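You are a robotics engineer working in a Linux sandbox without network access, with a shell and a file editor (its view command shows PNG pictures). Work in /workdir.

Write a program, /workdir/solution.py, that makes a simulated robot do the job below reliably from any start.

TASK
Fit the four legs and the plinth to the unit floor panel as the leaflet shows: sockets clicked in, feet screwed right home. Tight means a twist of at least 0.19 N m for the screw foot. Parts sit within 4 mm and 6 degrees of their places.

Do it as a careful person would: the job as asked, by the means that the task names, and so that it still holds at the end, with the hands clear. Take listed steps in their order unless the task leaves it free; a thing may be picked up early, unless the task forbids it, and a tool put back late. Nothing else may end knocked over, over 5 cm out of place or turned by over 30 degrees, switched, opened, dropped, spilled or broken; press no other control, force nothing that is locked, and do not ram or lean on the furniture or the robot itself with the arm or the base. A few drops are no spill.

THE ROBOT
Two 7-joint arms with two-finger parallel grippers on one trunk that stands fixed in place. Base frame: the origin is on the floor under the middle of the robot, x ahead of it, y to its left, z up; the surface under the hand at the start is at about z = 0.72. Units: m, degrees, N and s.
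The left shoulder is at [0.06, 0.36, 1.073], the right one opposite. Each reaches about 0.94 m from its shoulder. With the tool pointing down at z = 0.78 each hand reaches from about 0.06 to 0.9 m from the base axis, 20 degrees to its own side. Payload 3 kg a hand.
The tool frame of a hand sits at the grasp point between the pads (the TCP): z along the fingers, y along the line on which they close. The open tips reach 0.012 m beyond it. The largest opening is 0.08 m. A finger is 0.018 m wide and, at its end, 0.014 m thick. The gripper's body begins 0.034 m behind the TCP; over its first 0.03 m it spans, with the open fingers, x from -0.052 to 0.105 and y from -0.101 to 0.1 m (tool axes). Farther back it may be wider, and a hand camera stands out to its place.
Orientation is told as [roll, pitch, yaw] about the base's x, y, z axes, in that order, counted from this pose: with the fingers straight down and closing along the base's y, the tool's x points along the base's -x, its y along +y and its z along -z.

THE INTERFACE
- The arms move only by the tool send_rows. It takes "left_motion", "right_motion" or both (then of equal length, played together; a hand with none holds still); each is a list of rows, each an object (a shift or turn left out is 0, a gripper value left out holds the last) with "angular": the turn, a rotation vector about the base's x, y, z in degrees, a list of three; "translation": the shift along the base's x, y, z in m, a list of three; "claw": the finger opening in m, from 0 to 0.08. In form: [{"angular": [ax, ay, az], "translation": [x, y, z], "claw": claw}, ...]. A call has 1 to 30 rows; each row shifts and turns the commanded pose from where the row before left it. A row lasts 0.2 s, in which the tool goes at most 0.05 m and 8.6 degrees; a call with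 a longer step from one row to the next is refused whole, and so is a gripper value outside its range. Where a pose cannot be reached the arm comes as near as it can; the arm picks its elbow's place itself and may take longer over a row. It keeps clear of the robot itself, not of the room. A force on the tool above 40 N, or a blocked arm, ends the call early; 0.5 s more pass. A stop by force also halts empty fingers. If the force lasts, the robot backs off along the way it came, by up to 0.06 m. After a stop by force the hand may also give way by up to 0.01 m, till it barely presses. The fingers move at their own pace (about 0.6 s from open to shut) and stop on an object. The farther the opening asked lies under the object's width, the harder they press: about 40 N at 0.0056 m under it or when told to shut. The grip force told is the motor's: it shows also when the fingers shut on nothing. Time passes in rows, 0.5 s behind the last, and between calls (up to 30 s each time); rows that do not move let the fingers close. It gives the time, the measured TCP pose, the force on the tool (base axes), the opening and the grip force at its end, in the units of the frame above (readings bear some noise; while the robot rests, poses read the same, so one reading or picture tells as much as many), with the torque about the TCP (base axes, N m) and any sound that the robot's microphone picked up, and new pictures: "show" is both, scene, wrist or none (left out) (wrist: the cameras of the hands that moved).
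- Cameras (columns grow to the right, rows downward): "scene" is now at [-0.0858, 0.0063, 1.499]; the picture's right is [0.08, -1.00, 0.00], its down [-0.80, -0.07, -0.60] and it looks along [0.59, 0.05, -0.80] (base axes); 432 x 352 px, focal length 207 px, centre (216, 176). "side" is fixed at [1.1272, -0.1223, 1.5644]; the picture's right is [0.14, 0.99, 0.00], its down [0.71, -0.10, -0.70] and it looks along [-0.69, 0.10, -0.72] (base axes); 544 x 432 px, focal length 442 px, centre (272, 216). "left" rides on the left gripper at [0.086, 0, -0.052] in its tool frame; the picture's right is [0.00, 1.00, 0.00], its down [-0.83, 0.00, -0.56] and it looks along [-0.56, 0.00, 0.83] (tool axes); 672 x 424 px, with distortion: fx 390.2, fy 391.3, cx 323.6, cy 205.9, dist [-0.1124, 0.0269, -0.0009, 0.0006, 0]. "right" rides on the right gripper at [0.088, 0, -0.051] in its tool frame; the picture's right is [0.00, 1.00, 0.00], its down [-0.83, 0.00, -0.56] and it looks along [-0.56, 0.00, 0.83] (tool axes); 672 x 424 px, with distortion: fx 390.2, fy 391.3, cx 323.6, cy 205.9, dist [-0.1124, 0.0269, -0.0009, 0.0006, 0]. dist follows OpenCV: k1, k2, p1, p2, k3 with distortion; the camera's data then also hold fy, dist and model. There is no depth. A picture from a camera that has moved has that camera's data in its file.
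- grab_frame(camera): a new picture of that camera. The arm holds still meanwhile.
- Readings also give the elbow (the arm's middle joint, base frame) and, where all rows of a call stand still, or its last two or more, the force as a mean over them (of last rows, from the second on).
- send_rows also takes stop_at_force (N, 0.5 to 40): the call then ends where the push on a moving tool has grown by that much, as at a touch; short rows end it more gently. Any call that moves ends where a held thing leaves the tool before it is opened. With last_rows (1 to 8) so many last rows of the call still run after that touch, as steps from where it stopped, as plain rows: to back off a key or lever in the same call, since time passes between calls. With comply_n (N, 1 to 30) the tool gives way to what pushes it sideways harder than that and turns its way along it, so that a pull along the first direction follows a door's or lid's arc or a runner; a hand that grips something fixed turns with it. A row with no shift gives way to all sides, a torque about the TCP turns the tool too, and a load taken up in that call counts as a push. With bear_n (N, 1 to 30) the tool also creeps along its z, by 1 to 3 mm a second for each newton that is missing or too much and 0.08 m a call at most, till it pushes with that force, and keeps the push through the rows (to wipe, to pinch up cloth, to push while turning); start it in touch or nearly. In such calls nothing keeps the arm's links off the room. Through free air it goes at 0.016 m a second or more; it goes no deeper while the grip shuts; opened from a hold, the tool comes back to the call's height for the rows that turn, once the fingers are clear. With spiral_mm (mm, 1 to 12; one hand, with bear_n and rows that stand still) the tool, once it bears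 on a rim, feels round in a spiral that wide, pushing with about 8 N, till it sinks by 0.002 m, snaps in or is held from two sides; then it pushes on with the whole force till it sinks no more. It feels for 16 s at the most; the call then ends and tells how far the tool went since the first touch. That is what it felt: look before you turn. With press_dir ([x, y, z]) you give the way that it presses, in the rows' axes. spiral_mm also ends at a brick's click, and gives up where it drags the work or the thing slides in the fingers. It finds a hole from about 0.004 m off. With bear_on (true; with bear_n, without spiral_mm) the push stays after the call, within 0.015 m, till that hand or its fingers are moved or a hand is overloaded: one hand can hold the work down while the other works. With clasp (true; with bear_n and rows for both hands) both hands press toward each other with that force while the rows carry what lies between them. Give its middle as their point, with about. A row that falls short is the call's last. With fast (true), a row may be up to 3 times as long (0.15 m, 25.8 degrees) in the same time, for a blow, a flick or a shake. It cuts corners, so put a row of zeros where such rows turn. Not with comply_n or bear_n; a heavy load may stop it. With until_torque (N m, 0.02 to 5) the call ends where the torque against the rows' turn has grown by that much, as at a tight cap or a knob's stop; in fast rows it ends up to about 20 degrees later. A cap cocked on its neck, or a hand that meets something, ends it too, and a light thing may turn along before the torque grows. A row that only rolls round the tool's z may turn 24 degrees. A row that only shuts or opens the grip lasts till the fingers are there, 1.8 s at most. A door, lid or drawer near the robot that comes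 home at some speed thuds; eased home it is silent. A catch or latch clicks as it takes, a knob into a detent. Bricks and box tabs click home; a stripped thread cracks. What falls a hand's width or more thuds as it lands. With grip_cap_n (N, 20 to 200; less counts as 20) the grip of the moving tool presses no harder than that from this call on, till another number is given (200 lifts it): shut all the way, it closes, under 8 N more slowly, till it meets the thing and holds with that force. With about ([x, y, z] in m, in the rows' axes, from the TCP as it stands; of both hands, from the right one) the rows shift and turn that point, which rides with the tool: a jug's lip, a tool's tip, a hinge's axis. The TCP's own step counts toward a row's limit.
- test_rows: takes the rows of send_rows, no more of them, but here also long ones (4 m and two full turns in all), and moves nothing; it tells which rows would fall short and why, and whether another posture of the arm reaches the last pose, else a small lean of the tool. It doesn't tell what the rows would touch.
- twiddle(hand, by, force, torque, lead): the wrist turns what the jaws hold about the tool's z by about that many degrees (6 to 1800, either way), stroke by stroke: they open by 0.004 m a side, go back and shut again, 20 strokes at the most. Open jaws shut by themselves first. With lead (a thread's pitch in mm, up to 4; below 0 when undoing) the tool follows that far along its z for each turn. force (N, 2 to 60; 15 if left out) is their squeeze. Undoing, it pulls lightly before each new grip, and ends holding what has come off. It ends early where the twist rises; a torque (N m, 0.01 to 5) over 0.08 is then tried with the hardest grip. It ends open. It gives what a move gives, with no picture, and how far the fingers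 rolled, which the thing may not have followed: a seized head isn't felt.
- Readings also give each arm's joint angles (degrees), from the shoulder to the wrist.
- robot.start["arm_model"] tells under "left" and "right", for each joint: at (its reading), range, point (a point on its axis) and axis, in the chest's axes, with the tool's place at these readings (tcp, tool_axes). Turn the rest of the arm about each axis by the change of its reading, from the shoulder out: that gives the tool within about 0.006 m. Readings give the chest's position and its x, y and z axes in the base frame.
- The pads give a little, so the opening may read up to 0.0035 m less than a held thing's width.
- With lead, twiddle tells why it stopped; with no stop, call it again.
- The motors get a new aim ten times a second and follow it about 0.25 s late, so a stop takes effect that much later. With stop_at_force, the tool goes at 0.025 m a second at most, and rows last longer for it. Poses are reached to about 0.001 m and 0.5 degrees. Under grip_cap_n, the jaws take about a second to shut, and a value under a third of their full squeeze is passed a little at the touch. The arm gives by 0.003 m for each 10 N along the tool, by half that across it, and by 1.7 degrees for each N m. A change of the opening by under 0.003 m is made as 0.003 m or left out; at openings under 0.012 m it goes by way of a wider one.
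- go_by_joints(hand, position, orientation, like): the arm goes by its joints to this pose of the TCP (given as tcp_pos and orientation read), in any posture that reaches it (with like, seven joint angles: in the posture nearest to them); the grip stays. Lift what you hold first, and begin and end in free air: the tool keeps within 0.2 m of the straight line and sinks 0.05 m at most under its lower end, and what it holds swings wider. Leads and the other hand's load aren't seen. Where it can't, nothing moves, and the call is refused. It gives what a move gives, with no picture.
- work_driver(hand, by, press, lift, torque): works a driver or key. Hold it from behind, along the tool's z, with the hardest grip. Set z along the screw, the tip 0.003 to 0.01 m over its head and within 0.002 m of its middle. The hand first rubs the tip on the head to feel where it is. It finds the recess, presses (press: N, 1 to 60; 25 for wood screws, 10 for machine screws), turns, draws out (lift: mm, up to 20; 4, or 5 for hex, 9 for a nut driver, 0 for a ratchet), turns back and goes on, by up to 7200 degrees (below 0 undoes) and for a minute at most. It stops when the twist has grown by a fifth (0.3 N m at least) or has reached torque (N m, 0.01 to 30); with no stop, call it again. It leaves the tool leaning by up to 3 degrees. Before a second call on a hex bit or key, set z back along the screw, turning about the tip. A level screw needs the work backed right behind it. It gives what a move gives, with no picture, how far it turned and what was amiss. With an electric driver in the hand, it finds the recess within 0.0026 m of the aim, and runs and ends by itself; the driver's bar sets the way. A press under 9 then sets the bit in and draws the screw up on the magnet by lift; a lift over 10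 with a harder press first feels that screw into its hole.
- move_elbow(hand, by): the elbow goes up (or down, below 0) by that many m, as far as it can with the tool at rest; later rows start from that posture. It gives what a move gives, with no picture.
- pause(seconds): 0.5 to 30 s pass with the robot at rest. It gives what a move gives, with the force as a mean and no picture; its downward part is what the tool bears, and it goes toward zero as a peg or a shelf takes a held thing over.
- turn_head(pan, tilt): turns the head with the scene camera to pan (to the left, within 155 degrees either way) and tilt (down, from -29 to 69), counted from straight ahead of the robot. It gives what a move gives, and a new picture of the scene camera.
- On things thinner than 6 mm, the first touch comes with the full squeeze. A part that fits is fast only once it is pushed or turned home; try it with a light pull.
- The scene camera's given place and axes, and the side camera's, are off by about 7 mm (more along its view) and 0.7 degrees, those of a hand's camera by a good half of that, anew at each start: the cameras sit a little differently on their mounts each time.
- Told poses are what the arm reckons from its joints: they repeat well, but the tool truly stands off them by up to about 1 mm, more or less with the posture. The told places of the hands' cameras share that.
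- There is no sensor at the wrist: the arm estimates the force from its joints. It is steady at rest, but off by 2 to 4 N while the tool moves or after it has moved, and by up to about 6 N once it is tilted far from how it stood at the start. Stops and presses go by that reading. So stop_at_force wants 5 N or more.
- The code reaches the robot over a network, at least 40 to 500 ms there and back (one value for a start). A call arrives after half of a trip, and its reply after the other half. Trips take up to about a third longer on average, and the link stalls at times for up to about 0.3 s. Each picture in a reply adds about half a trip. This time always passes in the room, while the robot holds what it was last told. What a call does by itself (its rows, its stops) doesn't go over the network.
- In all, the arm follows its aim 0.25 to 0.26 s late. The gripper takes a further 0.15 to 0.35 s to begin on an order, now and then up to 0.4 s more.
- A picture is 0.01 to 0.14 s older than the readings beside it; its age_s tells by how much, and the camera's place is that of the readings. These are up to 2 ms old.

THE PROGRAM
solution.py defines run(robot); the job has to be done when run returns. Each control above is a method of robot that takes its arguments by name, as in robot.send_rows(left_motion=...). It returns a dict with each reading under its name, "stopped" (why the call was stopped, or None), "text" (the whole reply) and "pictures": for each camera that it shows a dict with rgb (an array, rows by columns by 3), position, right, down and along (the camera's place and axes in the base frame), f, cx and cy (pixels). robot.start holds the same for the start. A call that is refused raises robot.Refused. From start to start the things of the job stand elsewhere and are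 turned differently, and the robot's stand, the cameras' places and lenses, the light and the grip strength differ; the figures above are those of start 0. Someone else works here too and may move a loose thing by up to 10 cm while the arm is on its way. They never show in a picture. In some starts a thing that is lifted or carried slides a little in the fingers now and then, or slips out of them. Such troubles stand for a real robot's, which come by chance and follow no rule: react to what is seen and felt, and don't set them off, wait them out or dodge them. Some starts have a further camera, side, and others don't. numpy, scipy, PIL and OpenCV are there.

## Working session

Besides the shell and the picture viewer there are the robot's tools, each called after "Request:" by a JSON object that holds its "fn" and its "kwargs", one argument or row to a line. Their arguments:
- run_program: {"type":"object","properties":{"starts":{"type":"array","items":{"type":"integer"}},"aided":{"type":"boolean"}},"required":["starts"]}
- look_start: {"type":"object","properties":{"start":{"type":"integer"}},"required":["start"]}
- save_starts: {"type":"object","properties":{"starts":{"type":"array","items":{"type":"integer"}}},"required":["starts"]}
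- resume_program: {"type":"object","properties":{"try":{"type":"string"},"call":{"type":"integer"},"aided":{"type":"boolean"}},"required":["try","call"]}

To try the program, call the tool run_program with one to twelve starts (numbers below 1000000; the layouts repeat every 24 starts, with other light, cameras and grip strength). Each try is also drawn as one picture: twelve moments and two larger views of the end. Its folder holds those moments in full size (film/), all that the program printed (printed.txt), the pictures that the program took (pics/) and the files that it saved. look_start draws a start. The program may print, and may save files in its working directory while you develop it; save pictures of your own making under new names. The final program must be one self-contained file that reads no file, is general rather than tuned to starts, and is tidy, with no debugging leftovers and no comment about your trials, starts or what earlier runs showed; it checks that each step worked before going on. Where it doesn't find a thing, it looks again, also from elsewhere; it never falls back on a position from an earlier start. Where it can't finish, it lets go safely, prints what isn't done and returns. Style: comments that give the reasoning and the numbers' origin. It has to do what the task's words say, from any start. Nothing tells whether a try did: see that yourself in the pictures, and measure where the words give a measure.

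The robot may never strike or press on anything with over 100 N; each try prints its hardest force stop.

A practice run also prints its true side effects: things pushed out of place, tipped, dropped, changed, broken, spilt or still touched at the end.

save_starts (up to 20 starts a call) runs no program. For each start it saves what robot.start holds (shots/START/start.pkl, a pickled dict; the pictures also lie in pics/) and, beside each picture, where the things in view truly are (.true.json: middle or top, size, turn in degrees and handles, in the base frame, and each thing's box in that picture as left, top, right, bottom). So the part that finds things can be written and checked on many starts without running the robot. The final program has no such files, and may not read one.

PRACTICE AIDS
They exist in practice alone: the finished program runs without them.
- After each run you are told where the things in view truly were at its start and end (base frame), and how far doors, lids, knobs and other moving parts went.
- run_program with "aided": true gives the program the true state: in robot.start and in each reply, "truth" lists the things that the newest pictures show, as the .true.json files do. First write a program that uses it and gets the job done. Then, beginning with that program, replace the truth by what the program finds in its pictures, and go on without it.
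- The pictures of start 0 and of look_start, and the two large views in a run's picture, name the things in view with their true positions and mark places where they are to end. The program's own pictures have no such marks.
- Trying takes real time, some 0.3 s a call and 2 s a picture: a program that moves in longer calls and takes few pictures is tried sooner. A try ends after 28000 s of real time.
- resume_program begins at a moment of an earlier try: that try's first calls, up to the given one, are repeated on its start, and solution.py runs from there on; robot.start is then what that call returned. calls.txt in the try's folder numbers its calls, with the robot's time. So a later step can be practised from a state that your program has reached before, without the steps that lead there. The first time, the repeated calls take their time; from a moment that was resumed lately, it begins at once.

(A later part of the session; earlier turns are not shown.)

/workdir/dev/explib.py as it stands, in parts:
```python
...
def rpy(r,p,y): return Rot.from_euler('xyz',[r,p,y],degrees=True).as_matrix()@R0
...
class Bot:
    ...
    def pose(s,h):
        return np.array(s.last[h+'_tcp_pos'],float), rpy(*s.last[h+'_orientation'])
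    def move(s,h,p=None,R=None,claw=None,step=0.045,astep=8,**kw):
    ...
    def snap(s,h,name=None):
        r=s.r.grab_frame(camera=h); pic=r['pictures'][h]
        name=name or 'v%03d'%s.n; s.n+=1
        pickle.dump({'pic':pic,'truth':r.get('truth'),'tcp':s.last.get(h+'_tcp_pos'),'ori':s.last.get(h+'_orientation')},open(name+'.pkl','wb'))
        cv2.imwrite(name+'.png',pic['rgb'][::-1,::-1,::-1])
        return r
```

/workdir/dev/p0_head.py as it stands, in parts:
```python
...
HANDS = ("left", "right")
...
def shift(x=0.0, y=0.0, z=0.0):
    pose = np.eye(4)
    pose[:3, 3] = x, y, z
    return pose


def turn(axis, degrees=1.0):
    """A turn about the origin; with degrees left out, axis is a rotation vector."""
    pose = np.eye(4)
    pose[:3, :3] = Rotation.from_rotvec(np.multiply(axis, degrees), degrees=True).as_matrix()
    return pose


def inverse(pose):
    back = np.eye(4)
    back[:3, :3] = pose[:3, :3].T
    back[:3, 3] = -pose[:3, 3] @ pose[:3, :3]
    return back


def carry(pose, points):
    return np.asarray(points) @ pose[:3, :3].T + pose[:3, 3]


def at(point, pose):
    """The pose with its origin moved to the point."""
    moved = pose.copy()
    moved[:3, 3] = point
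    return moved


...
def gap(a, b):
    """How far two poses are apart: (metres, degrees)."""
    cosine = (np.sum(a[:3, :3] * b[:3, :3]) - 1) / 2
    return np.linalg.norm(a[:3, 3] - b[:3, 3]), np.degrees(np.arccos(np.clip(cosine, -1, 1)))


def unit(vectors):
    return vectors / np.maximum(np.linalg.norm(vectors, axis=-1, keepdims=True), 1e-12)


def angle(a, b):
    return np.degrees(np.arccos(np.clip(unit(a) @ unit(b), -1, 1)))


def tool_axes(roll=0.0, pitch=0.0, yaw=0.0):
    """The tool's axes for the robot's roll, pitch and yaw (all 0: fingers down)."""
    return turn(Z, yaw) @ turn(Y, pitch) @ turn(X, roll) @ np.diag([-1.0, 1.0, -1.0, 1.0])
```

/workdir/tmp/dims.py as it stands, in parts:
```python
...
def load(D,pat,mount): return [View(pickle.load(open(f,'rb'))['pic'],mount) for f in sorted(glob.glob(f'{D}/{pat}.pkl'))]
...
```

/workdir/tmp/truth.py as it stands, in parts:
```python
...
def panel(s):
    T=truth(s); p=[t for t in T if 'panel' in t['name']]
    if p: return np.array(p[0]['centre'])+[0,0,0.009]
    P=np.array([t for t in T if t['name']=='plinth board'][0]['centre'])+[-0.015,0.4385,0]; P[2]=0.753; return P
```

View /workdir/tmp/a.png

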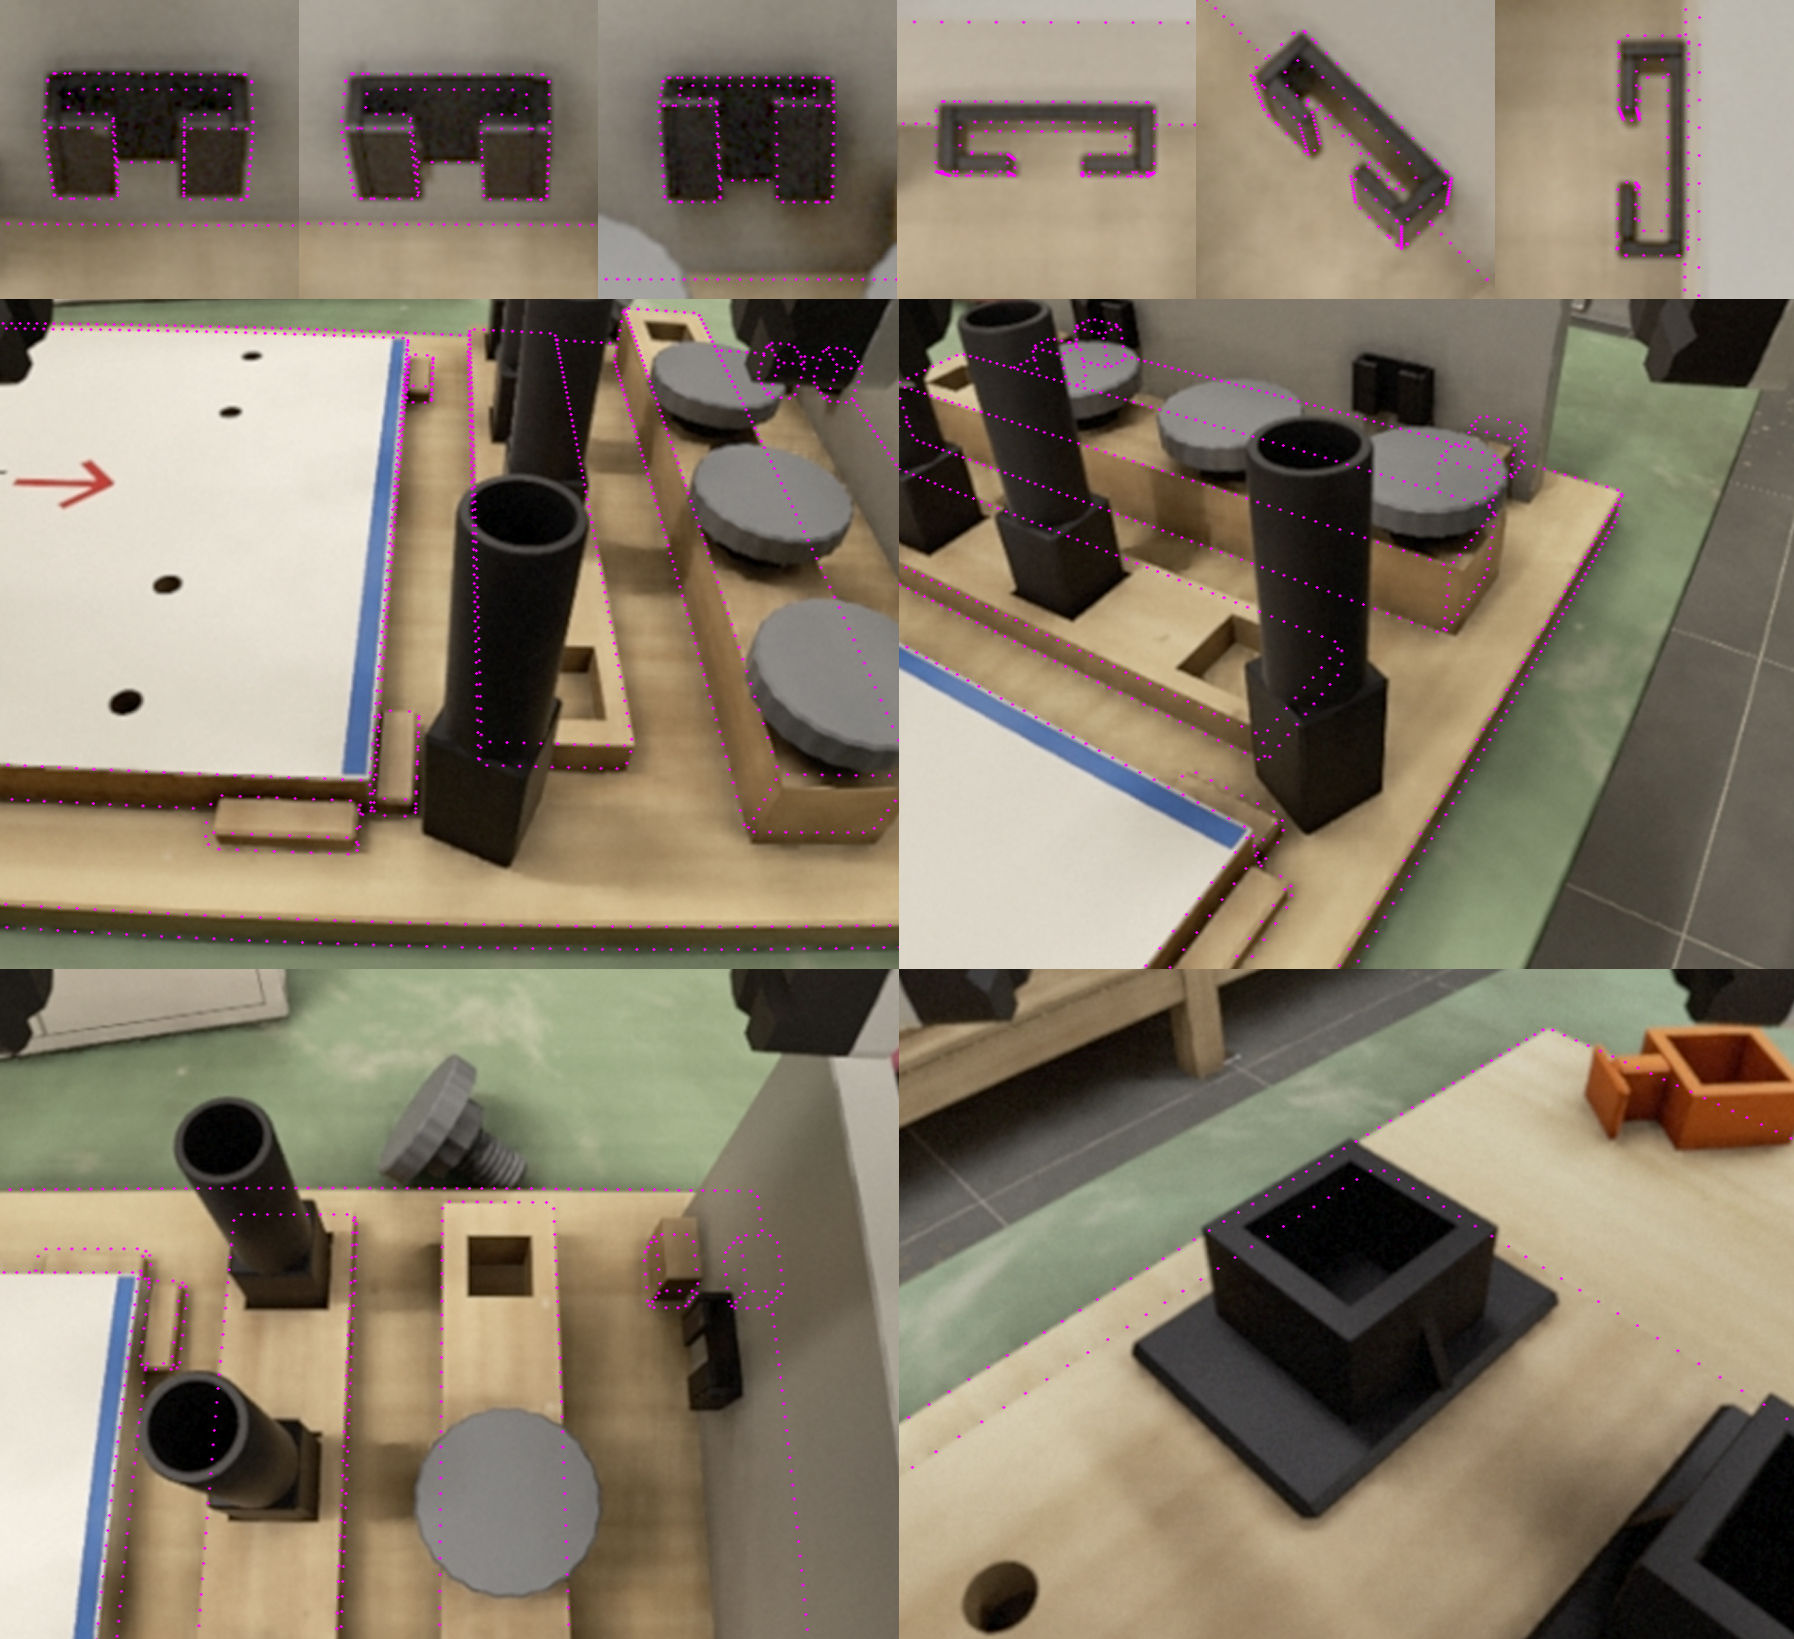

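```bash
cd /workdir
cat > dev/p5_kin.py <<'E'
# ------------------------------------------------------------- kinematics

def spin(axis, radians, vectors):
    """The vectors turned about one axis, each by its own angle."""
    along = (vectors @ axis)[..., None] * axis
    return (along + np.cos(radians)[..., None] * (vectors - along)
            + np.sin(radians)[..., None] * np.cross(axis, vectors))


def swing(axis, start, end):
    """The angle about the axis that takes start to end."""
    return np.arctan2(np.cross(start, end) @ axis, np.sum(start * end, -1) - (start @ axis) * (end @ axis))


def two_swings(outer, inner, start, end):
    """Both pairs of angles that take start to end, about inner and then about outer.

    The two axes meet at a right angle.  The pairs lie along a new first axis; NaN where there is none.
    """
    a, b = end @ outer, start @ inner
    rest = np.sum(start * start, -1) - a * a - b * b
    across = np.multiply.outer([1, -1], np.sqrt(np.where(rest > -1e-9, np.abs(rest), np.nan)))
    between = a[..., None] * outer + b[..., None] * inner + across[..., None] * np.cross(outer, inner)
    return swing(outer, between, end), swing(inner, start, between)


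class Kinematics:
    """One arm, from the robot's own model of its joints.

    Joints 1 to 3 meet at the shoulder and joints 5 and 6 at the wrist, so for a
    chosen joint 7 the six others follow in closed form.
    """

    def __init__(self, start, hand):
        model = start["arm_model"][hand]
        chest = shift(*start["chest position"])
        chest[:3, :3] = np.transpose(start["chest axes"])
        self.zero = np.array(model["at"], float)
        self.low, self.high = np.transpose(model["range"])
        self.points = carry(chest, model["point"])
        self.axes = unit(np.array(model["axis"]) @ chest[:3, :3].T)
        self.tool = shift(*model["tcp"])
        self.tool[:3, :3] = Rotation.from_matrix(np.transpose(model["tool_axes"])).as_matrix()
        self.tool = chest @ self.tool
        self.shoulder, self.elbow, self.wrist = self.points[[1, 3, 5]]

    def link(self, joints, count=7):
        """How the link behind the first count joints has moved from the model's posture."""
        moved = np.eye(4)
        for point, axis, change in list(zip(self.points, self.axes, joints - self.zero))[:count]:
            step = turn(axis, change)
            moved = moved @ at(point - step[:3, :3] @ point, step)
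        return moved

    def tool_pose(self, joints):
        return self.link(joints) @ self.tool

    def forearm(self, joints):
        """Points along the forearm, from the elbow to the wrist."""
        return np.linspace(*carry(self.link(joints, 4), [self.elbow, self.wrist]), 7)

    def postures(self, pose, margin=4.0):
        """Joint angles, one row each, that reach the pose with margin degrees left at every joint."""
        w = self.axes
        last = np.radians(np.arange(self.low[6], self.high[6], 3.0) - self.zero[6])
        motion = pose @ inverse(self.tool)
        # The shoulder as the wrist sees it, which joints 1 to 3 do not change.
        seen = spin(w[6], last, carry(inverse(motion), self.shoulder) - self.points[6]) + self.points[6] - self.wrist
        upper, lower = self.shoulder - self.elbow, self.wrist - self.elbow
        a, b = np.linalg.norm(upper), np.linalg.norm(lower)
        cosine = (a * a + b * b - np.sum(seen * seen, 1)) / (2 * a * b)
        last, seen, cosine = (v[np.abs(cosine) < 1] for v in (last, seen, cosine))
        opening = swing(w[3], upper, lower)
        bend = np.sign(opening) * np.arccos(cosine) - opening
        fifth, sixth = two_swings(w[4], w[5], seen, spin(w[3], -bend, upper) - lower)

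        def by_shoulder(vector):
            for axis, radians in ((w[3], bend), (w[4], fifth), (w[5], sixth), (w[6], last)):
                vector = spin(axis, -radians, vector)
            return vector @ motion[:3, :3].T

        first, second = two_swings(w[0], w[1], w[2], by_shoulder(w[2]))
        third = swing(w[2], w[1], spin(w[1], -second, spin(w[0], -first, by_shoulder(w[1]))))
        changes = np.stack(np.broadcast_arrays(first, second, third, bend, fifth, sixth, last), -1)
        joints = (np.degrees(changes).reshape(-1, 7) + self.zero - self.low) % 360 + self.low
        return joints[np.all((joints > self.low + margin) & (joints < self.high - margin), 1)]


E
cat > tmp/k1.py <<'E'
import pickle,time
for f in('p0_head','p5_kin'): exec(open(f'/workdir/dev/{f}.py').read())
np.set_printoptions(precision=3,suppress=True,linewidth=160)
d=pickle.load(open('shots/0/start.pkl','rb'))
for h in HANDS:
    K=Kinematics(d,h); p=at([0.6,0.0,0.8],tool_axes(10,-20,30))
    t=time.time(); Q=K.postures(p); print(time.time()-t,len(Q),np.max([gap(K.tool_pose(q),p) for q in Q],0))
    Q=K.postures(K.tool); print(Q[np.abs(Q-K.zero).sum(1).argmin()],K.zero)
    s=1 if h=='left' else -1
    print([ (r,len(K.postures(at([0.06+r,0.36*s,0.87],tool_axes())))) for r in(0.2,0.25,0.3,0.78,0.79,0.8,0.805,0.81)])
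print(Kinematics(d,'right').tool_pose(np.array([108.5, 68.3, -109.4, 129.6, 61.0, 90.3, 65.0]))[:3])
E
python3 tmp/k1.py
cat dev/p0_head.py dev/p5_kin.py dev/explib.py > solution.py; cat >> solution.py <<'E'
import time
def run(robot):
    np.set_printoptions(precision=1,suppress=True,linewidth=160)
    b=Bot(robot); K=Kinematics(robot.start,'right')
    def rep(n): 
        print(n,b.last['t'],np.array(b.last['right_joint angles']),b.last['right_elbow'],b.last['right_tcp_pos'],b.last['right_orientation'],b.last['stopped'])
    b.move('left',[0.35,0.55,1.1])
    def gj(p,o,q7=None):
        Q=K.postures(at(p,tool_axes(*o))); c=np.abs(Q[:,2])+np.abs(Q[:,4])*0.3 if q7 is None else np.abs(Q[:,6]-q7)+0.1*np.abs(Q[:,2])+0.1*np.abs(Q[:,4]); q=Q[c.argmin()]
        t=time.time()
        try: b.last=robot.go_by_joints(hand='right',position=list(p),orientation=list(o),like=[float(x) for x in q])
        except robot.Refused as e: print('REF',e)
        print(' want',q,round(time.time()-t,2)); rep('gj'); b.cmd['right']=b.pose('right')
    rep('s')
    gj([0.55,-0.2,1.0],[0,0,-90]); print(b.last['text'][:400])
    b.move('right',[0.55,-0.2,0.95]); rep('down')
    b.move('right',[0.55,-0.2,1.0]); rep('up')
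    b.move('right',R=rpy(0,0,0)); rep('y0')
    b.move('right',R=rpy(0,0,90)); rep('y90')
    b.move('right',R=rpy(0,0,170)); rep('y170')
    b.move('right',R=rpy(0,0,90)); b.move('right',R=rpy(0,0,0)); rep('y0')
    b.move('right',R=rpy(0,0,-90)); rep('y-90')
    gj([0.55,-0.2,1.0],[0,0,0],-30)
    b.move('right',[0.55,-0.2,0.95]); rep('down')
    b.move('right',[0.55,-0.2,1.0]); rep('up')
    b.move('right',[0.55,0.1,1.0]); rep('side')
    gj([0.5,-0.3,1.0],[0,0,170]); gj([0.5,-0.3,1.0],[0,0,-100]); gj([0.52,-0.3,1.0],[0,0,-100])
    gj([0.6,-0.3,1.0],[0,-50,0])
    t=time.time(); r=robot.test_rows(right_motion=[{'translation':[0.1,0,0]},{'translation':[0.4,0,0]}]); print(time.time()-t,{k:v for k,v in r.items() if k!='pictures'})
    r=robot.test_rows(right_motion=[{'translation':[0.1,0,0]}]); print({k:v for k,v in r.items() if k!='pictures'})
    gj([0.79,-0.12,1.05],[0,0,0]); gj([0.82,-0.12,1.05],[0,0,0]);  b.move('right',[0.85,-0.12,1.05]); rep('far')
E
```

```text
0.0018815994262695312 41 [0. 0.]
[ 18.4    -2.778  16.168 129.989   0.953  52.695  34.   ] [ 29.21  -2.68   5.43 129.99   0.3   52.69  34.48]
[(0.2, 16), (0.25, 10), (0.3, 22), (0.78, 19), (0.79, 19), (0.8, 11), (0.805, 8), (0.81, 0)]
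0.0012598037719726562 46 [0. 0.]
[ -3.856 -14.184  -1.35  132.83   -0.386  61.351  -5.   ] [ -5.05 -14.18  -0.22 132.83  -0.07  61.35  -5.25]
[(0.2, 16), (0.25, 10), (0.3, 22), (0.78, 19), (0.79, 19), (0.8, 11), (0.805, 8), (0.81, 0)]
[[-0.002  1.    -0.004  0.502]
 [ 1.     0.002 -0.002 -0.2  ]
 [-0.002 -0.004 -1.     1.048]]
```

Request:
{"fn": "run_program", "kwargs": {
  "starts": [6],
  "aided": true
}}

```text
start 6: the program crashed; ended at 56 s after 21 calls; force stops 0; side effects: none; picture: runs/008_start6/film.png
truly, at the start (base frame, m): leg tube middle [0.633, -0.148, 0.791], turned -90.0 degrees; leg tube middle [0.708, -0.148, 0.791], turned -90.0 degrees; leg tube middle [0.783, -0.148, 0.791], turned -90.0 degrees; leg tube middle [0.858, -0.148, 0.791], turned -90.0 degrees; plinth clip middle [0.817, 0.571, 0.745], turned 18.0 degrees; plinth clip middle [0.84, 0.422, 0.745], turned -26.0 degrees; plinth board middle [0.738, -0.302, 0.804], turned -90.0 degrees; leg socket middle [0.628, 0.527, 0.757], turned -90.0 degrees; screw foot middle [0.608, -0.225, 0.762], turned -90.0 degrees; leg socket middle [0.628, 0.432, 0.757], turned -90.0 degrees; screw foot middle [0.562, -0.148, 0.76], turned -68.0 degrees; leg socket middle [0.727, 0.609, 0.74], turned 92.0 degrees; screw foot middle [0.772, -0.225, 0.762], turned -90.0 degrees; leg socket middle [0.738, 0.432, 0.757], turned -90.0 degrees; screw foot middle [0.89, -0.226, 0.761], turned -6.0 degrees; unit floor panel middle [0.723, 0.137, 0.744], turned -90.0 degrees
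truly, at the end (base frame, m): leg tube middle [0.633, -0.148, 0.791], turned -90.0 degrees; leg tube middle [0.708, -0.148, 0.791], turned -90.0 degrees; leg tube middle [0.783, -0.148, 0.791], turned -90.0 degrees; leg tube middle [0.858, -0.148, 0.791], turned -90.0 degrees; plinth clip middle [0.817, 0.571, 0.745], turned 18.0 degrees; plinth clip middle [0.84, 0.422, 0.745], turned -26.0 degrees; plinth board middle [0.738, -0.302, 0.804], turned -90.0 degrees; leg socket middle [0.628, 0.527, 0.757], turned -90.0 degrees; screw foot middle [0.608, -0.225, 0.762], turned -90.0 degrees; leg socket middle [0.628, 0.432, 0.757], turned -90.0 degrees; screw foot middle [0.562, -0.148, 0.76], turned -68.0 degrees; leg socket middle [0.727, 0.609, 0.74], turned 92.0 degrees; screw foot middle [0.772, -0.225, 0.762], turned -90.0 degrees; leg socket middle [0.738, 0.432, 0.757], turned -90.0 degrees; screw foot middle [0.89, -0.226, 0.761], turned -6.0 degrees; unit legs leaflet middle [1.051, 0.053, 0.853], turned -87.0 degrees
socket', 'centre': [0.628, 0.527, 0.757], 'size': [0.056, 0.076, 0.041], 'yaw': -90.0, 'tilt': 0, 'foot_top_z': [0.737, 0.778]}, {'name': 'screw foot', 'centre': [0.608, -0.225, 0.762], 'size': [0.056, 0.056, 0.05], 'yaw': -90.0, 'tilt': 0, 'foot_top_z': [0.737, 0.787]}, {'name': 'leg socket', 'centre': [0.628, 0.432, 0.757], 'size': [0.056, 0.076, 0.041], 'yaw': -90.0, 'tilt': 0, 'foot_top_z': [0.737, 0.778]}, {'name': 'screw foot', 'centre': [0.562, -0.148, 0.76], 'size': [0.056, 0.056, 0.05], 'yaw': -68.0, 'tilt': 0, 'foot_top_z': [0.735, 0.785]}, {'name': 'leg socket', 'centre': [0.727, 0.609, 0.74], 'size': [0.056, 0.076, 0.041], 'yaw': 92.0, 'tilt': 24, 'foot_top_z': [0.71, 0.77]}, {'name': 'screw foot', 'centre': [0.772, -0.225, 0.762],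 'size': [0.056, 0.056, 0.05], 'yaw': -90.0, 'tilt': 0, 'foot_top_z': [0.737, 0.787]}, {'name': 'leg socket', 'centre': [0.738, 0.432, 0.757], 'size': [0.056, 0.076, 0.041], 'yaw': -90.0, 'tilt': 0, 'foot_top_z': [0.737, 0.778]}, {'name': 'screw foot', 'centre': [0.89, -0.226, 0.761], 'size': [0.056, 0.056, 0.05], 'yaw': -6.0, 'tilt': 5, 'foot_top_z': [0.733, 0.789]}, {'name': 'pink cloth', 'centre': [0.929, -0.457, 0.741], 'corners': [[1.066, -0.457, 0.738], [1.069, -0.372, 0.732], [0.819, -0.421, 0.743], [0.813, -0.498, 0.721]], 'top_z': 0.788, 'own_corners': [[0.827, -0.506, 0.721], [0.935, -0.48, 0.721], [1.072, -0.383, 0.721], [0.911, -0.522, 0.725]], 'lies_open': 0.26}]}
 want [16.7 47.7  3.1 49.7 -2.3 82.6 19. ] 2.59
gj 55.7 [17.7 47.8  0.9 49.6 -0.6 82.7 18.2] [0.3352, -0.2708, 1.2239] [0.7905, -0.1209, 1.0503] [0.0, 0.0, 0.2] None
Traceback (most recent call last):
  File "solution.py", line 251, in run
    gj([0.79,-0.12,1.05],[0,0,0]); gj([0.82,-0.12,1.05],[0,0,0]);  b.move('right',[0.85,-0.12,1.05]); rep('far')
                                   ~~^^^^^^^^^^^^^^^^^^^^^^^^^^^
  File "solution.py", line 229, in gj
    Q=K.postures(at(p,tool_axes(*o))); c=np.abs(Q[:,2])+np.abs(Q[:,4])*0.3 if q7 is None else np.abs(Q[:,6]-q7)+0.1*np.abs(Q[:,2])+0.1*np.abs(Q[:,4]); q=Q[c.argmin()]
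                                                                                                                                                           ~~~~~~~~^^
ValueError: attempt to get argmin of an empty sequence
```

```bash
cd /workdir; sed "s/'truth': .*//" runs/008_start6/printed.txt | cut -c1-520 | head -60
```

```text
s 3.3 [  5.5 -10.2   5.  142.    1.2  48.1   9.6] [0.0837, -0.3498, 1.3991] [0.5076, -0.277, 0.997] [0.0, -0.1, 0.0] None
 want [ 80.9  -1.1 -62.7 130.3  -1.3  50.2 109. ] 1.89
gj 6.5 [ 67.   -0.7 -48.9 130.4  -0.7  50.  108.7] [0.1369, -0.338, 1.3901] [0.5498, -0.1996, 0.9994] [0.0, 0.0, -90.1] None
t: 6.5
left_tcp_pos: [0.3509, 0.5503, 1.0999]
left_orientation: [0.0, 0.0, 0.0]
left_ft_force: [-0.1, 0.7, -0.7]
left_torque: [0.0, -0.07, 0.18]
left_grip_width: 0.08
left_grip_force: 0.0
left_joint angles: [-8.2, -40.6, -21.6, 149.1, -14.8, 70.0, -19.9]
left_elbow: [-0.09, 0.369, 1.3628]
right_tcp_pos: [0.5498, -0.1996, 0.9994]
right_orientation: [0.0, 0.0, -90.1]
right_ft_force: [-0.3, -2.0, 0.1
down 7.4 [ 65.5   6.2 -47.6 132.8   6.7  43.2 103.1] [0.152, -0.3039, 1.381] [0.5501, -0.201, 0.9503] [0.0, 0.1, -90.0] None
up 8.4 [ 65.8  -1.  -47.7 130.4  -0.9  50.2 108.7] [0.1359, -0.3392, 1.39] [0.5501, -0.2003, 1.0013] [0.1, 0.1, -90.0] None
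y0 11.4 [ 62.7  -0.8 -44.7 130.2  -0.4  50.5  18.2] [0.136, -0.338, 1.39] [0.5498, -0.2004, 1.0009] [0.2, 0.2, 0.1] None
y90 14.4 [ 59.8  -0.7 -41.7 130.3  -0.4  50.3 -72. ] [0.136, -0.338, 1.39] [0.5499, -0.2, 1.0007] [0.1, -0.2, 90.4] None
y170 17.1 [  57.4   -0.7  -39.3  130.2   -0.6   50.4 -151.6] [0.136, -0.338, 1.39] [0.5499, -0.2003, 1.0009] [0.0, -0.1, 170.1] None
y0 22.9 [ 50.3  -0.8 -32.1 130.4  -0.6  50.   18.4] [0.136, -0.338, 1.3901] [0.5503, -0.2001, 1.001] [0.0, -0.3, 0.1] None
y-90 25.9 [ 46.9  -0.6 -28.8 130.2  -0.6  50.3 108.6] [0.1359, -0.3371, 1.3901] [0.5503, -0.2004, 1.0006] [0.0, -0.2, -90.1] None
 want [-83.3 -81.4  75.8 123.7  74.9  96.8 -29. ] 2.76
gj 30.4 [-82.2 -76.6  77.5 123.9  71.8  92.8 -27.9] [0.0989, -0.0491, 1.1641] [0.5504, -0.2004, 0.9995] [0.0, 0.2, -0.1] None
down 31.4 [-81.9 -78.8  82.8 126.2  76.6  89.3 -28.5] [0.0978, -0.0439, 1.1448] [0.5497, -0.1999, 0.9503] [0.0, 0.2, -0.2] None
up 32.3 [-81.9 -76.6  77.3 124.2  71.8  92.6 -27.9] [0.0969, -0.0481, 1.164] [0.5492, -0.2001, 1.0005] [0.0, 0.0, -0.1] None
side 35.1 [-81.9 -77.8  83.9  88.8  77.9  96.2   8.1] [0.0981, -0.044, 1.1482] [0.5499, 0.1007, 1.0002] [0.0, 0.0, -0.1] None
 want [  13.5  -12.3   -5.7  143.7   -1.6   48.6 -161. ] 2.85
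gj 39.8 [  13.6  -12.2   -5.9  143.5   -1.7   48.7 -161.2] [0.0749, -0.3648, 1.399] [0.5008, -0.3002, 1.0002] [0.0, -0.1, 170.2] None
 want [ 13.5 -12.3  -5.7 143.7  -1.6  48.6 109. ] 4.44
gj 46.9 [ 11.6 -12.2  -3.8 143.6  -1.2  48.6 108.6] [0.0739, -0.3627, 1.3991] [0.5004, -0.3002, 1.0001] [0.0, -0.1, -100.0] None
 want [ -1.8  -9.    9.2 140.1   1.9  48.8 106. ] 0.98
gj 48.3 [ -1.8  -9.    9.2 140.1   1.8  48.8 105.9] [0.0921, -0.3479, 1.398] [0.5198, -0.3006, 0.9997] [0.0, -0.1, -99.9] None
 want [ 22.4   3.6  -9.2 152.2  22.2 -26.6 -11. ] 2.12
gj 51.8 [ 11.9   3.8   1.6 152.   23.4 -27.  -12.4] [0.1601, -0.3357, 1.383] [0.6008, -0.3003, 0.9998] [0.0, -50.1, 0.0] None
0.30849575996398926 {'stopped': None, 'text': 'right hand would fall short: row 2 (row 2: the arm is stretched; short by 0.108 m and 0.0 degrees; no clear posture reaches the last pose from here)', 'right hand would fall short': 'row 2 (row 2: the arm is stretched; short by 0.108 m and 0.0 degrees; no clear posture reaches the last pose from here)', 
{'stopped': None, 'text': 'every row is in reach', 'every row is in reach': '', 
 want [16.7 47.7  3.1 49.7 -2.3 82.6 19. ] 2.59
gj 55.7 [17.7 47.8  0.9 49.6 -0.6 82.7 18.2] [0.3352, -0.2708, 1.2239] [0.7905, -0.1209, 1.0503] [0.0, 0.0, 0.2] None
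Traceback (most recent call last):
  File "solution.py", line 251, in run
    gj([0.79,-0.12,1.05],[0,0,0]); gj([0.82,-0.12,1.05],[0,0,0]);  b.move('right',[0.85,-0.12,1.05]); rep('far')
                                   ~~^^^^^^^^^^^^^^^^^^^^^^^^^^^
  File "solution.py", line 229, in gj
    Q=K.postures(at(p,tool_axes(*o))); c=np.abs(Q[:,2])+np.abs(Q[:,4])*0.3 if q7 is None else np.abs(Q[:,6]-q7)+0.1*np.abs(Q[:,2])+0.1*np.abs(Q[:,4]); q=Q[c.argmin()]
                                                                                                                                                           ~~~~~~~~^^
ValueError: attempt to get argmin of an empty sequence
```

```bash
cd /workdir
cat > dev/exp2.py <<'E'
import time
np.set_printoptions(precision=4,suppress=True,linewidth=160)
def rep(b,h,n):
    r=b.last; ex=[l for l in r['text'].split('\n') if not l.startswith(('left_','right_','chest','head','t:','right joints','left joints'))]
    print(n,r['t'],r[h+'_tcp_pos'],r[h+'_orientation'],'F',r[h+'_ft_force'],'T',r[h+'_torque'],'w',r[h+'_grip_width'],r[h+'_grip_force'],ex)
def rows(b,h,rs,n='',**kw):
    b.last=b.r.send_rows(**{h+'_motion':rs},**kw); b.cmd[h]=b.pose(h); rep(b,h,n)
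def grip(b,h,w,**kw):
    b.last=b.r.send_rows(**{h+'_motion':[{'claw':w}]},**kw); rep(b,h,'grip')
def tr(b,h,name,near):
    r=b.snap(h); T=[t for t in r['truth'] if name in t['name']]
    if T:
        t=min(T,key=lambda t:np.linalg.norm(np.array(t['centre'])-near)); print('   truth',t['centre'],t['yaw'],t['tilt'])
def fit(b,h,name,src,dst,yaw,yaw2,w,hi,N=25,up=0.015):
    b.move(h,[src[0],src[1],hi],rpy(0,0,yaw),claw=w); b.move(h,src,step=0.03); rep(b,h,'at')
    grip(b,h,0.0); b.move(h,[src[0],src[1],hi],step=0.03); rep(b,h,'lifted'); 
    b.move(h,[dst[0],dst[1],hi],rpy(0,0,yaw2)); b.move(h,[dst[0],dst[1],dst[2]+up],step=0.02); rep(b,h,'over'); tr(b,h,name,dst)
    rows(b,h,[{'translation':[0,0,-(up+0.003)/10]}]*10,'touch',stop_at_force=6)
    rows(b,h,[{}]*8,'spiral',bear_n=N,spiral_mm=4); tr(b,h,name,dst)
def run(robot):
    b=Bot(robot); P=np.array([0.473,0.037,0.753])
    b.move('right',[0.35,-0.5,1.1])
    for src,dx in(([0.488,0.332,0.7685],0.082),([0.378,0.332,0.7685],-0.082)):
        dst=P+[dx,-0.155,0.0195]
        fit(b,'left','socket',src,dst,-90,-90,0.06,0.9)
        rows(b,'left',[{}]*8,'bear30',bear_n=30)
        rows(b,'left',[{'translation':[0,0,0.001]}]*12,'pull',stop_at_force=8)
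        rows(b,'left',[{}]*3,'ease',bear_n=3)
        grip(b,'left',0.06); b.move('left',dst+[0,0,0.12]); tr(b,'left','socket',dst)
    b.move('left',[0.35,0.55,1.1],rpy(0,0,0))
    for src,dx in(([0.533,-0.248,0.820],0.082),([0.458,-0.248,0.820],-0.082)):
        dst=P+[dx,-0.155,0.005+0.085]
        fit(b,'right','tube',src,dst,0,0,0.05,0.93,up=0.028)
        rows(b,'right',[{}]*8,'bear30',bear_n=30)
        rows(b,'right',[{'translation':[0,0,0.001]}]*12,'pull',stop_at_force=8)
        rows(b,'right',[{}]*3,'ease',bear_n=3)
        grip(b,'right',0.06); b.move('right',dst+[0,0,0.12]); tr(b,'right','tube',dst)
E
cat dev/explib.py dev/exp2.py > solution.py
```

```text
(no output)
```

Request:
{"fn": "run_program", "kwargs": {
  "starts": [0],
  "aided": true
}}

```text
start 0: the program ran to its end; ended at 139 s after 66 calls; force stops 0; side effects: none; picture: runs/009_start0/film.png
truly, at the start (base frame, m): leg tube middle [0.341, -0.226, 0.791], turned 156.0 degrees; leg tube middle [0.458, -0.248, 0.791], turned -90.0 degrees; leg tube middle [0.533, -0.248, 0.791], turned -90.0 degrees; leg tube middle [0.608, -0.248, 0.791], turned -90.0 degrees; plinth clip middle [0.633, 0.425, 0.745], turned 141.0 degrees; plinth clip middle [0.632, 0.304, 0.745], turned -172.0 degrees; plinth board middle [0.488, -0.401, 0.804], turned -90.0 degrees; leg socket middle [0.327, 0.504, 0.749], turned 123.0 degrees; screw foot middle [0.358, -0.325, 0.762], turned -90.0 degrees; leg socket middle [0.378, 0.332, 0.757], turned -90.0 degrees; screw foot middle [0.44, -0.325, 0.762], turned -90.0 degrees; leg socket middle [0.488, 0.427, 0.757], turned -90.0 degrees; screw foot middle [0.522, -0.325, 0.762], turned -90.0 degrees; leg socket middle [0.488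, 0.332, 0.757], turned -90.0 degrees; screw foot middle [0.666, -0.314, 0.738], turned 0.0 degrees; unit floor panel middle [0.473, 0.037, 0.744], turned -90.0 degrees
truly, at the end (base frame, m): leg tube middle [0.341, -0.226, 0.791], turned 156.0 degrees; leg tube middle [0.391, -0.119, 0.814], turned -90.0 degrees; leg tube middle [0.555, -0.119, 0.814], turned -91.0 degrees; leg tube middle [0.608, -0.248, 0.791], turned -90.0 degrees; plinth clip middle [0.633, 0.425, 0.745], turned 141.0 degrees; plinth clip middle [0.632, 0.304, 0.745], turned -172.0 degrees; plinth board middle [0.488, -0.402, 0.804], turned -90.0 degrees; leg socket middle [0.327, 0.504, 0.749], turned 123.0 degrees; screw foot middle [0.358, -0.325, 0.762], turned -90.0 degrees; leg socket middle [0.391, -0.119, 0.762], turned -90.0 degrees; screw foot middle [0.44, -0.325, 0.762], turned -90.0 degrees; leg socket middle [0.488, 0.427, 0.757], turned -90.0 degrees; screw foot middle [0.522, -0.325, 0.762], turned -90.0 degrees; leg socket middle [0.555, -0.119, 0.762], turned -90.0 degrees; screw foot middle [0.666, -0.314, 0.738], turned 0.0 degrees; unit floor panel middle [0.473, 0.036, 0.744], turned -90.0 degrees
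 the first touch: [-0.0019, 0.0002, -0.0003]']
   truth [0.554, -0.118, 0.814] -91.0 1
bear30 104.9 [0.5554, -0.1179, 0.8426] [0.1, -0.3, -1.0] F [-3.9, -3.4, 29.2] T [-0.1, 0.21, 0.07] w 0.0269 40.1 []
pull 105.9 [0.5551, -0.1188, 0.8421] [0.1, -0.4, -1.0] F [2.2, 0.7, 2.0] T [0.01, 0.03, -0.02] w 0.0269 39.9 ["stopped in row 2 (right hand): the force on the tool changed by as much as was asked; the commanded pose now lies on the row's line, as far along as the tool got"]
ease 107.1 [0.5549, -0.1189, 0.8421] [0.2, -0.5, -1.4] F [5.5, 0.9, 1.4] T [-0.07, -0.02, 0.07] w 0.0269 40.1 []
grip 108.9 [0.5548, -0.1188, 0.8421] [0.2, -0.5, -1.4] F [0.8, 0.5, 0.0] T [-0.1, 0.21, -0.02] w 0.0602 0.0 []
   truth [0.555, -0.119, 0.814] -91.0 0
at 114.7 [0.457, -0.249, 0.8194] [0.0, 0.5, 0.2] F [1.9, 0.1, -1.1] T [-0.07, 0.11, -0.09] w 0.0499 0.0 []
grip 116.1 [0.4569, -0.2489, 0.8192] [0.0, 0.5, 0.2] F [1.7, 0.1, -0.9] T [-0.07, 0.1, -0.09] w 0.0269 40.0 []
lifted 117.5 [0.4565, -0.2489, 0.9292] [0.0, 0.6, 0.2] F [-0.9, 0.3, -3.3] T [-0.06, -0.06, -0.03] w 0.0269 40.2 []
over 120.2 [0.3891, -0.1181, 0.8699] [-0.4, 0.5, 0.0] F [0.1, -0.6, -0.6] T [0.03, -0.09, 0.0] w 0.0269 40.3 []
   truth [0.391, -0.118, 0.842] -90.0 0
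touch 123.2 [0.3895, -0.1185, 0.8419] [-0.4, 0.5, 0.0] F [0.6, -0.1, 1.1] T [0.04, 0.09, -0.05] w 0.0269 39.9 ["stopped in row 10 (right hand): the force on the tool changed by as much as was asked; the commanded pose now lies on the row's line, as far along as the tool got"]
spiral 131.1 [0.3899, -0.1206, 0.8425] [1.5, 0.5, 0.2] F [-0.6, 1.0, -1.3] T [-0.2, 0.01, -0.1] w 0.0269 40.0 ['the right tool went since the first touch: [0.0002, -0.0023, 0.0005]', 'stopped in row 8 (right hand): it sank and bears again, or is held from two sides; the commanded pose is now the measured one']
   truth [0.391, -0.12, 0.815] -90.0 2
bear30 133.4 [0.3905, -0.1189, 0.8416] [1.1, 0.0, 0.3] F [-5.3, 0.3, 28.4] T [-0.32, 0.09, 0.0] w 0.0269 39.7 []
pull 134.5 [0.3902, -0.1194, 0.8416] [1.3, -0.2, 0.4] F [2.6, 3.0, 1.3] T [0.12, 0.19, 0.01] w 0.0269 39.9 ["stopped in row 2 (right hand): the force on the tool changed by as much as was asked; the commanded pose now lies on the row's line, as far along as the tool got"]
ease 135.7 [0.39, -0.1195, 0.8419] [1.5, 0.1, 0.4] F [2.1, 4.5, 2.5] T [0.06, 0.08, -0.1] w 0.0269 40.1 []
grip 137.3 [0.3899, -0.1195, 0.8418] [1.5, 0.0, 0.4] F [1.7, 2.1, -0.3] T [-0.07, 0.16, -0.11] w 0.0602 0.2 []
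   truth [0.391, -0.119, 0.814] -90.0 0
```

```bash
cd /workdir; cat $(ls -d runs/* | tail -1)/printed.txt | cut -c1-420
```

```text
at 6.3 [0.4882, 0.3316, 0.7678] [-0.2, -0.1, -89.7] F [-0.1, 0.9, 1.2] T [-0.13, 0.01, -0.05] w 0.0602 0.1 []
grip 8.3 [0.4877, 0.332, 0.7681] [0.0, -0.1, -89.7] F [-0.3, 1.2, 0.3] T [-0.12, 0.02, -0.05] w 0.04 40.2 []
lifted 9.9 [0.4871, 0.3324, 0.8995] [-0.2, 0.0, -89.7] F [0.7, 1.1, -0.4] T [0.04, 0.09, -0.05] w 0.04 39.9 []
over 16.1 [0.5546, -0.1184, 0.7868] [0.0, 0.0, -89.8] F [0.6, -0.1, -0.6] T [0.23, 0.11, 0.01] w 0.04 39.7 []
   truth [0.554, -0.118, 0.776] -90.0 0
touch 18.1 [0.5553, -0.118, 0.781] [0.0, 0.0, -89.9] F [1.2, 1.7, -3.3] T [-0.12, 0.03, -0.15] w 0.04 40.1 ["stopped in row 6 (left hand): the force on the tool changed by as much as was asked; the commanded pose now lies on the row's line, as far along as the tool got"]
spiral 26.4 [0.5563, -0.1177, 0.7771] [-0.4, -0.3, -90.0] F [0.3, 0.1, -3.2] T [-0.04, -0.39, 0.09] w 0.04 40.1 ['the left tool went since the first touch: [0.0012, 0.0, -0.0036]', 'stopped in row 8 (left hand): it sank and bears again, or is held from two sides; the commanded pose is now the measured one']
   truth [0.556, -0.118, 0.767] -90.0 0
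bear30 28.8 [0.5563, -0.1182, 0.7731] [-0.3, -0.3, -90.1] F [-9.7, 9.7, 26.9] T [0.32, 0.25, 0.1] w 0.04 40.0 ['heard: snap']
pull 29.8 [0.5562, -0.1181, 0.773] [-0.3, -0.4, -90.1] F [0.1, -0.1, -0.2] T [0.07, -0.43, 0.15] w 0.04 39.7 ["stopped in row 2 (left hand): the force on the tool changed by as much as was asked; the commanded pose now lies on the row's line, as far along as the tool got"]
ease 31.0 [0.5562, -0.1181, 0.773] [-0.3, -0.4, -90.1] F [-0.4, 0.8, 3.6] T [0.1, 0.02, 0.08] w 0.04 40.1 []
grip 32.4 [0.5562, -0.1181, 0.7729] [-0.3, -0.4, -90.0] F [1.2, -0.4, -1.0] T [0.11, 0.1, -0.03] w 0.0602 0.1 []
   truth [0.556, -0.118, 0.763] -90.0 0
at 38.5 [0.3781, 0.3318, 0.7662] [-0.1, 0.1, -90.2] F [1.9, 0.7, -0.1] T [0.14, 0.17, -0.05] w 0.0602 0.0 []
grip 40.2 [0.3781, 0.3319, 0.7663] [-0.1, 0.2, -90.2] F [2.3, 0.9, -0.6] T [0.12, 0.23, -0.04] w 0.04 39.8 []
lifted 41.8 [0.378, 0.3319, 0.8978] [-0.1, 0.2, -90.2] F [-0.1, -0.4, -2.3] T [0.13, 0.07, -0.08] w 0.04 40.5 []
over 46.5 [0.3918, -0.1183, 0.7851] [0.0, 0.2, -90.2] F [-0.7, 1.0, -1.8] T [0.11, -0.2, 0.13] w 0.04 40.1 []
   truth [0.392, -0.118, 0.776] -90.0 0
touch 48.5 [0.3919, -0.1182, 0.779] [0.0, 0.2, -90.1] F [1.5, 0.8, -2.0] T [0.04, 0.04, 0.08] w 0.04 39.7 ["stopped in row 6 (left hand): the force on the tool changed by as much as was asked; the commanded pose now lies on the row's line, as far along as the tool got"]
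spiral 61.3 [0.3909, -0.119, 0.772] [-0.7, 0.8, -90.1] F [-0.6, 3.7, 0.8] T [0.03, -0.38, 0.11] w 0.04 40.0 ['the left tool went since the first touch: [-0.001, -0.0007, -0.006]', 'heard: snap', 'stopped in row 8 (left hand): it sank and bears again, or is held from two sides; the commanded pose is now the measured one']
   truth [0.391, -0.119, 0.763] -90.0 1
bear30 63.8 [0.3908, -0.1188, 0.7711] [-0.3, 0.2, -90.1] F [-7.8, 14.4, 31.6] T [-0.18, 0.28, -0.12] w 0.04 39.8 []
pull 64.7 [0.3908, -0.1186, 0.7711] [-0.3, 0.1, -90.1] F [2.1, 0.3, 0.0] T [0.16, 0.41, -0.04] w 0.04 39.8 ["stopped in row 1 (left hand): the force on the tool changed by as much as was asked; the commanded pose now lies on the row's line, as far along as the tool got"]
ease 65.9 [0.3908, -0.1186, 0.7711] [-0.3, 0.1, -90.1] F [0.9, 1.5, 3.1] T [0.14, 0.17, 0.02] w 0.04 40.0 []
grip 67.0 [0.3903, -0.1192, 0.7703] [-0.1, 0.1, -90.1] F [-0.5, 0.8, 3.6] T [0.15, 0.06, 0.02] w 0.0598 0.1 []
   truth [0.391, -0.119, 0.763] -90.0 0
at 77.4 [0.5336, -0.2479, 0.8198] [0.0, 0.0, 0.0] F [0.6, 0.2, -0.5] T [-0.06, -0.16, -0.05] w 0.0499 0.2 []
grip 78.6 [0.5335, -0.2479, 0.8197] [0.0, 0.0, 0.0] F [0.5, 0.3, -0.6] T [-0.07, -0.17, -0.06] w 0.0269 39.8 []
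lifted 80.0 [0.5329, -0.2483, 0.9296] [0.0, 0.0, 0.0] F [1.2, -0.1, -3.0] T [-0.01, 0.03, -0.09] w 0.0269 40.7 []
over 82.4 [0.5552, -0.1183, 0.871] [0.0, 0.0, 0.0] F [0.9, 0.4, -1.1] T [-0.11, 0.13, -0.05] w 0.0269 40.1 []
   truth [0.555, -0.118, 0.842] -90.0 0
touch 85.5 [0.556, -0.1188, 0.8433] [0.0, 0.1, 0.0] F [1.1, 0.8, -1.1] T [-0.12, 0.15, -0.07] w 0.0269 40.2 ["stopped in row 10 (right hand): the force on the tool changed by as much as was asked; the commanded pose now lies on the row's line, as far along as the tool got"]
spiral 102.5 [0.5538, -0.1182, 0.8429] [0.1, 0.2, -0.9] F [-1.0, -0.4, 8.2] T [0.03, 0.19, 0.04] w 0.0269 40.2 ['the right tool went since the first touch: [-0.0019, 0.0002, -0.0003]']
   truth [0.554, -0.118, 0.814] -91.0 1
bear30 104.9 [0.5554, -0.1179, 0.8426] [0.1, -0.3, -1.0] F [-3.9, -3.4, 29.2] T [-0.1, 0.21, 0.07] w 0.0269 40.1 []
pull 105.9 [0.5551, -0.1188, 0.8421] [0.1, -0.4, -1.0] F [2.2, 0.7, 2.0] T [0.01, 0.03, -0.02] w 0.0269 39.9 ["stopped in row 2 (right hand): the force on the tool changed by as much as was asked; the commanded pose now lies on the row's line, as far along as the tool got"]
ease 107.1 [0.5549, -0.1189, 0.8421] [0.2, -0.5, -1.4] F [5.5, 0.9, 1.4] T [-0.07, -0.02, 0.07] w 0.0269 40.1 []
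grip 108.9 [0.5548, -0.1188, 0.8421] [0.2, -0.5, -1.4] F [0.8, 0.5, 0.0] T [-0.1, 0.21, -0.02] w 0.0602 0.0 []
   truth [0.555, -0.119, 0.814] -91.0 0
at 114.7 [0.457, -0.249, 0.8194] [0.0, 0.5, 0.2] F [1.9, 0.1, -1.1] T [-0.07, 0.11, -0.09] w 0.0499 0.0 []
grip 116.1 [0.4569, -0.2489, 0.8192] [0.0, 0.5, 0.2] F [1.7, 0.1, -0.9] T [-0.07, 0.1, -0.09] w 0.0269 40.0 []
lifted 117.5 [0.4565, -0.2489, 0.9292] [0.0, 0.6, 0.2] F [-0.9, 0.3, -3.3] T [-0.06, -0.06, -0.03] w 0.0269 40.2 []
over 120.2 [0.3891, -0.1181, 0.8699] [-0.4, 0.5, 0.0] F [0.1, -0.6, -0.6] T [0.03, -0.09, 0.0] w 0.0269 40.3 []
   truth [0.391, -0.118, 0.842] -90.0 0
touch 123.2 [0.3895, -0.1185, 0.8419] [-0.4, 0.5, 0.0] F [0.6, -0.1, 1.1] T [0.04, 0.09, -0.05] w 0.0269 39.9 ["stopped in row 10 (right hand): the force on the tool changed by as much as was asked; the commanded pose now lies on the row's line, as far along as the tool got"]
spiral 131.1 [0.3899, -0.1206, 0.8425] [1.5, 0.5, 0.2] F [-0.6, 1.0, -1.3] T [-0.2, 0.01, -0.1] w 0.0269 40.0 ['the right tool went since the first touch: [0.0002, -0.0023, 0.0005]', 'stopped in row 8 (right hand): it sank and bears again, or is held from two sides; the commanded pose is now the measured one']
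   truth [0.391, -0.12, 0.815] -90.0 2
bear30 133.4 [0.3905, -0.1189, 0.8416] [1.1, 0.0, 0.3] F [-5.3, 0.3, 28.4] T [-0.32, 0.09, 0.0] w 0.0269 39.7 []
pull 134.5 [0.3902, -0.1194, 0.8416] [1.3, -0.2, 0.4] F [2.6, 3.0, 1.3] T [0.12, 0.19, 0.01] w 0.0269 39.9 ["stopped in row 2 (right hand): the force on the tool changed by as much as was asked; the commanded pose now lies on the row's line, as far along as the tool got"]
ease 135.7 [0.39, -0.1195, 0.8419] [1.5, 0.1, 0.4] F [2.1, 4.5, 2.5] T [0.06, 0.08, -0.1] w 0.0269 40.1 []
grip 137.3 [0.3899, -0.1195, 0.8418] [1.5, 0.0, 0.4] F [1.7, 2.1, -0.3] T [-0.07, 0.16, -0.11] w 0.0602 0.2 []
   truth [0.391, -0.119, 0.814] -90.0 0
```

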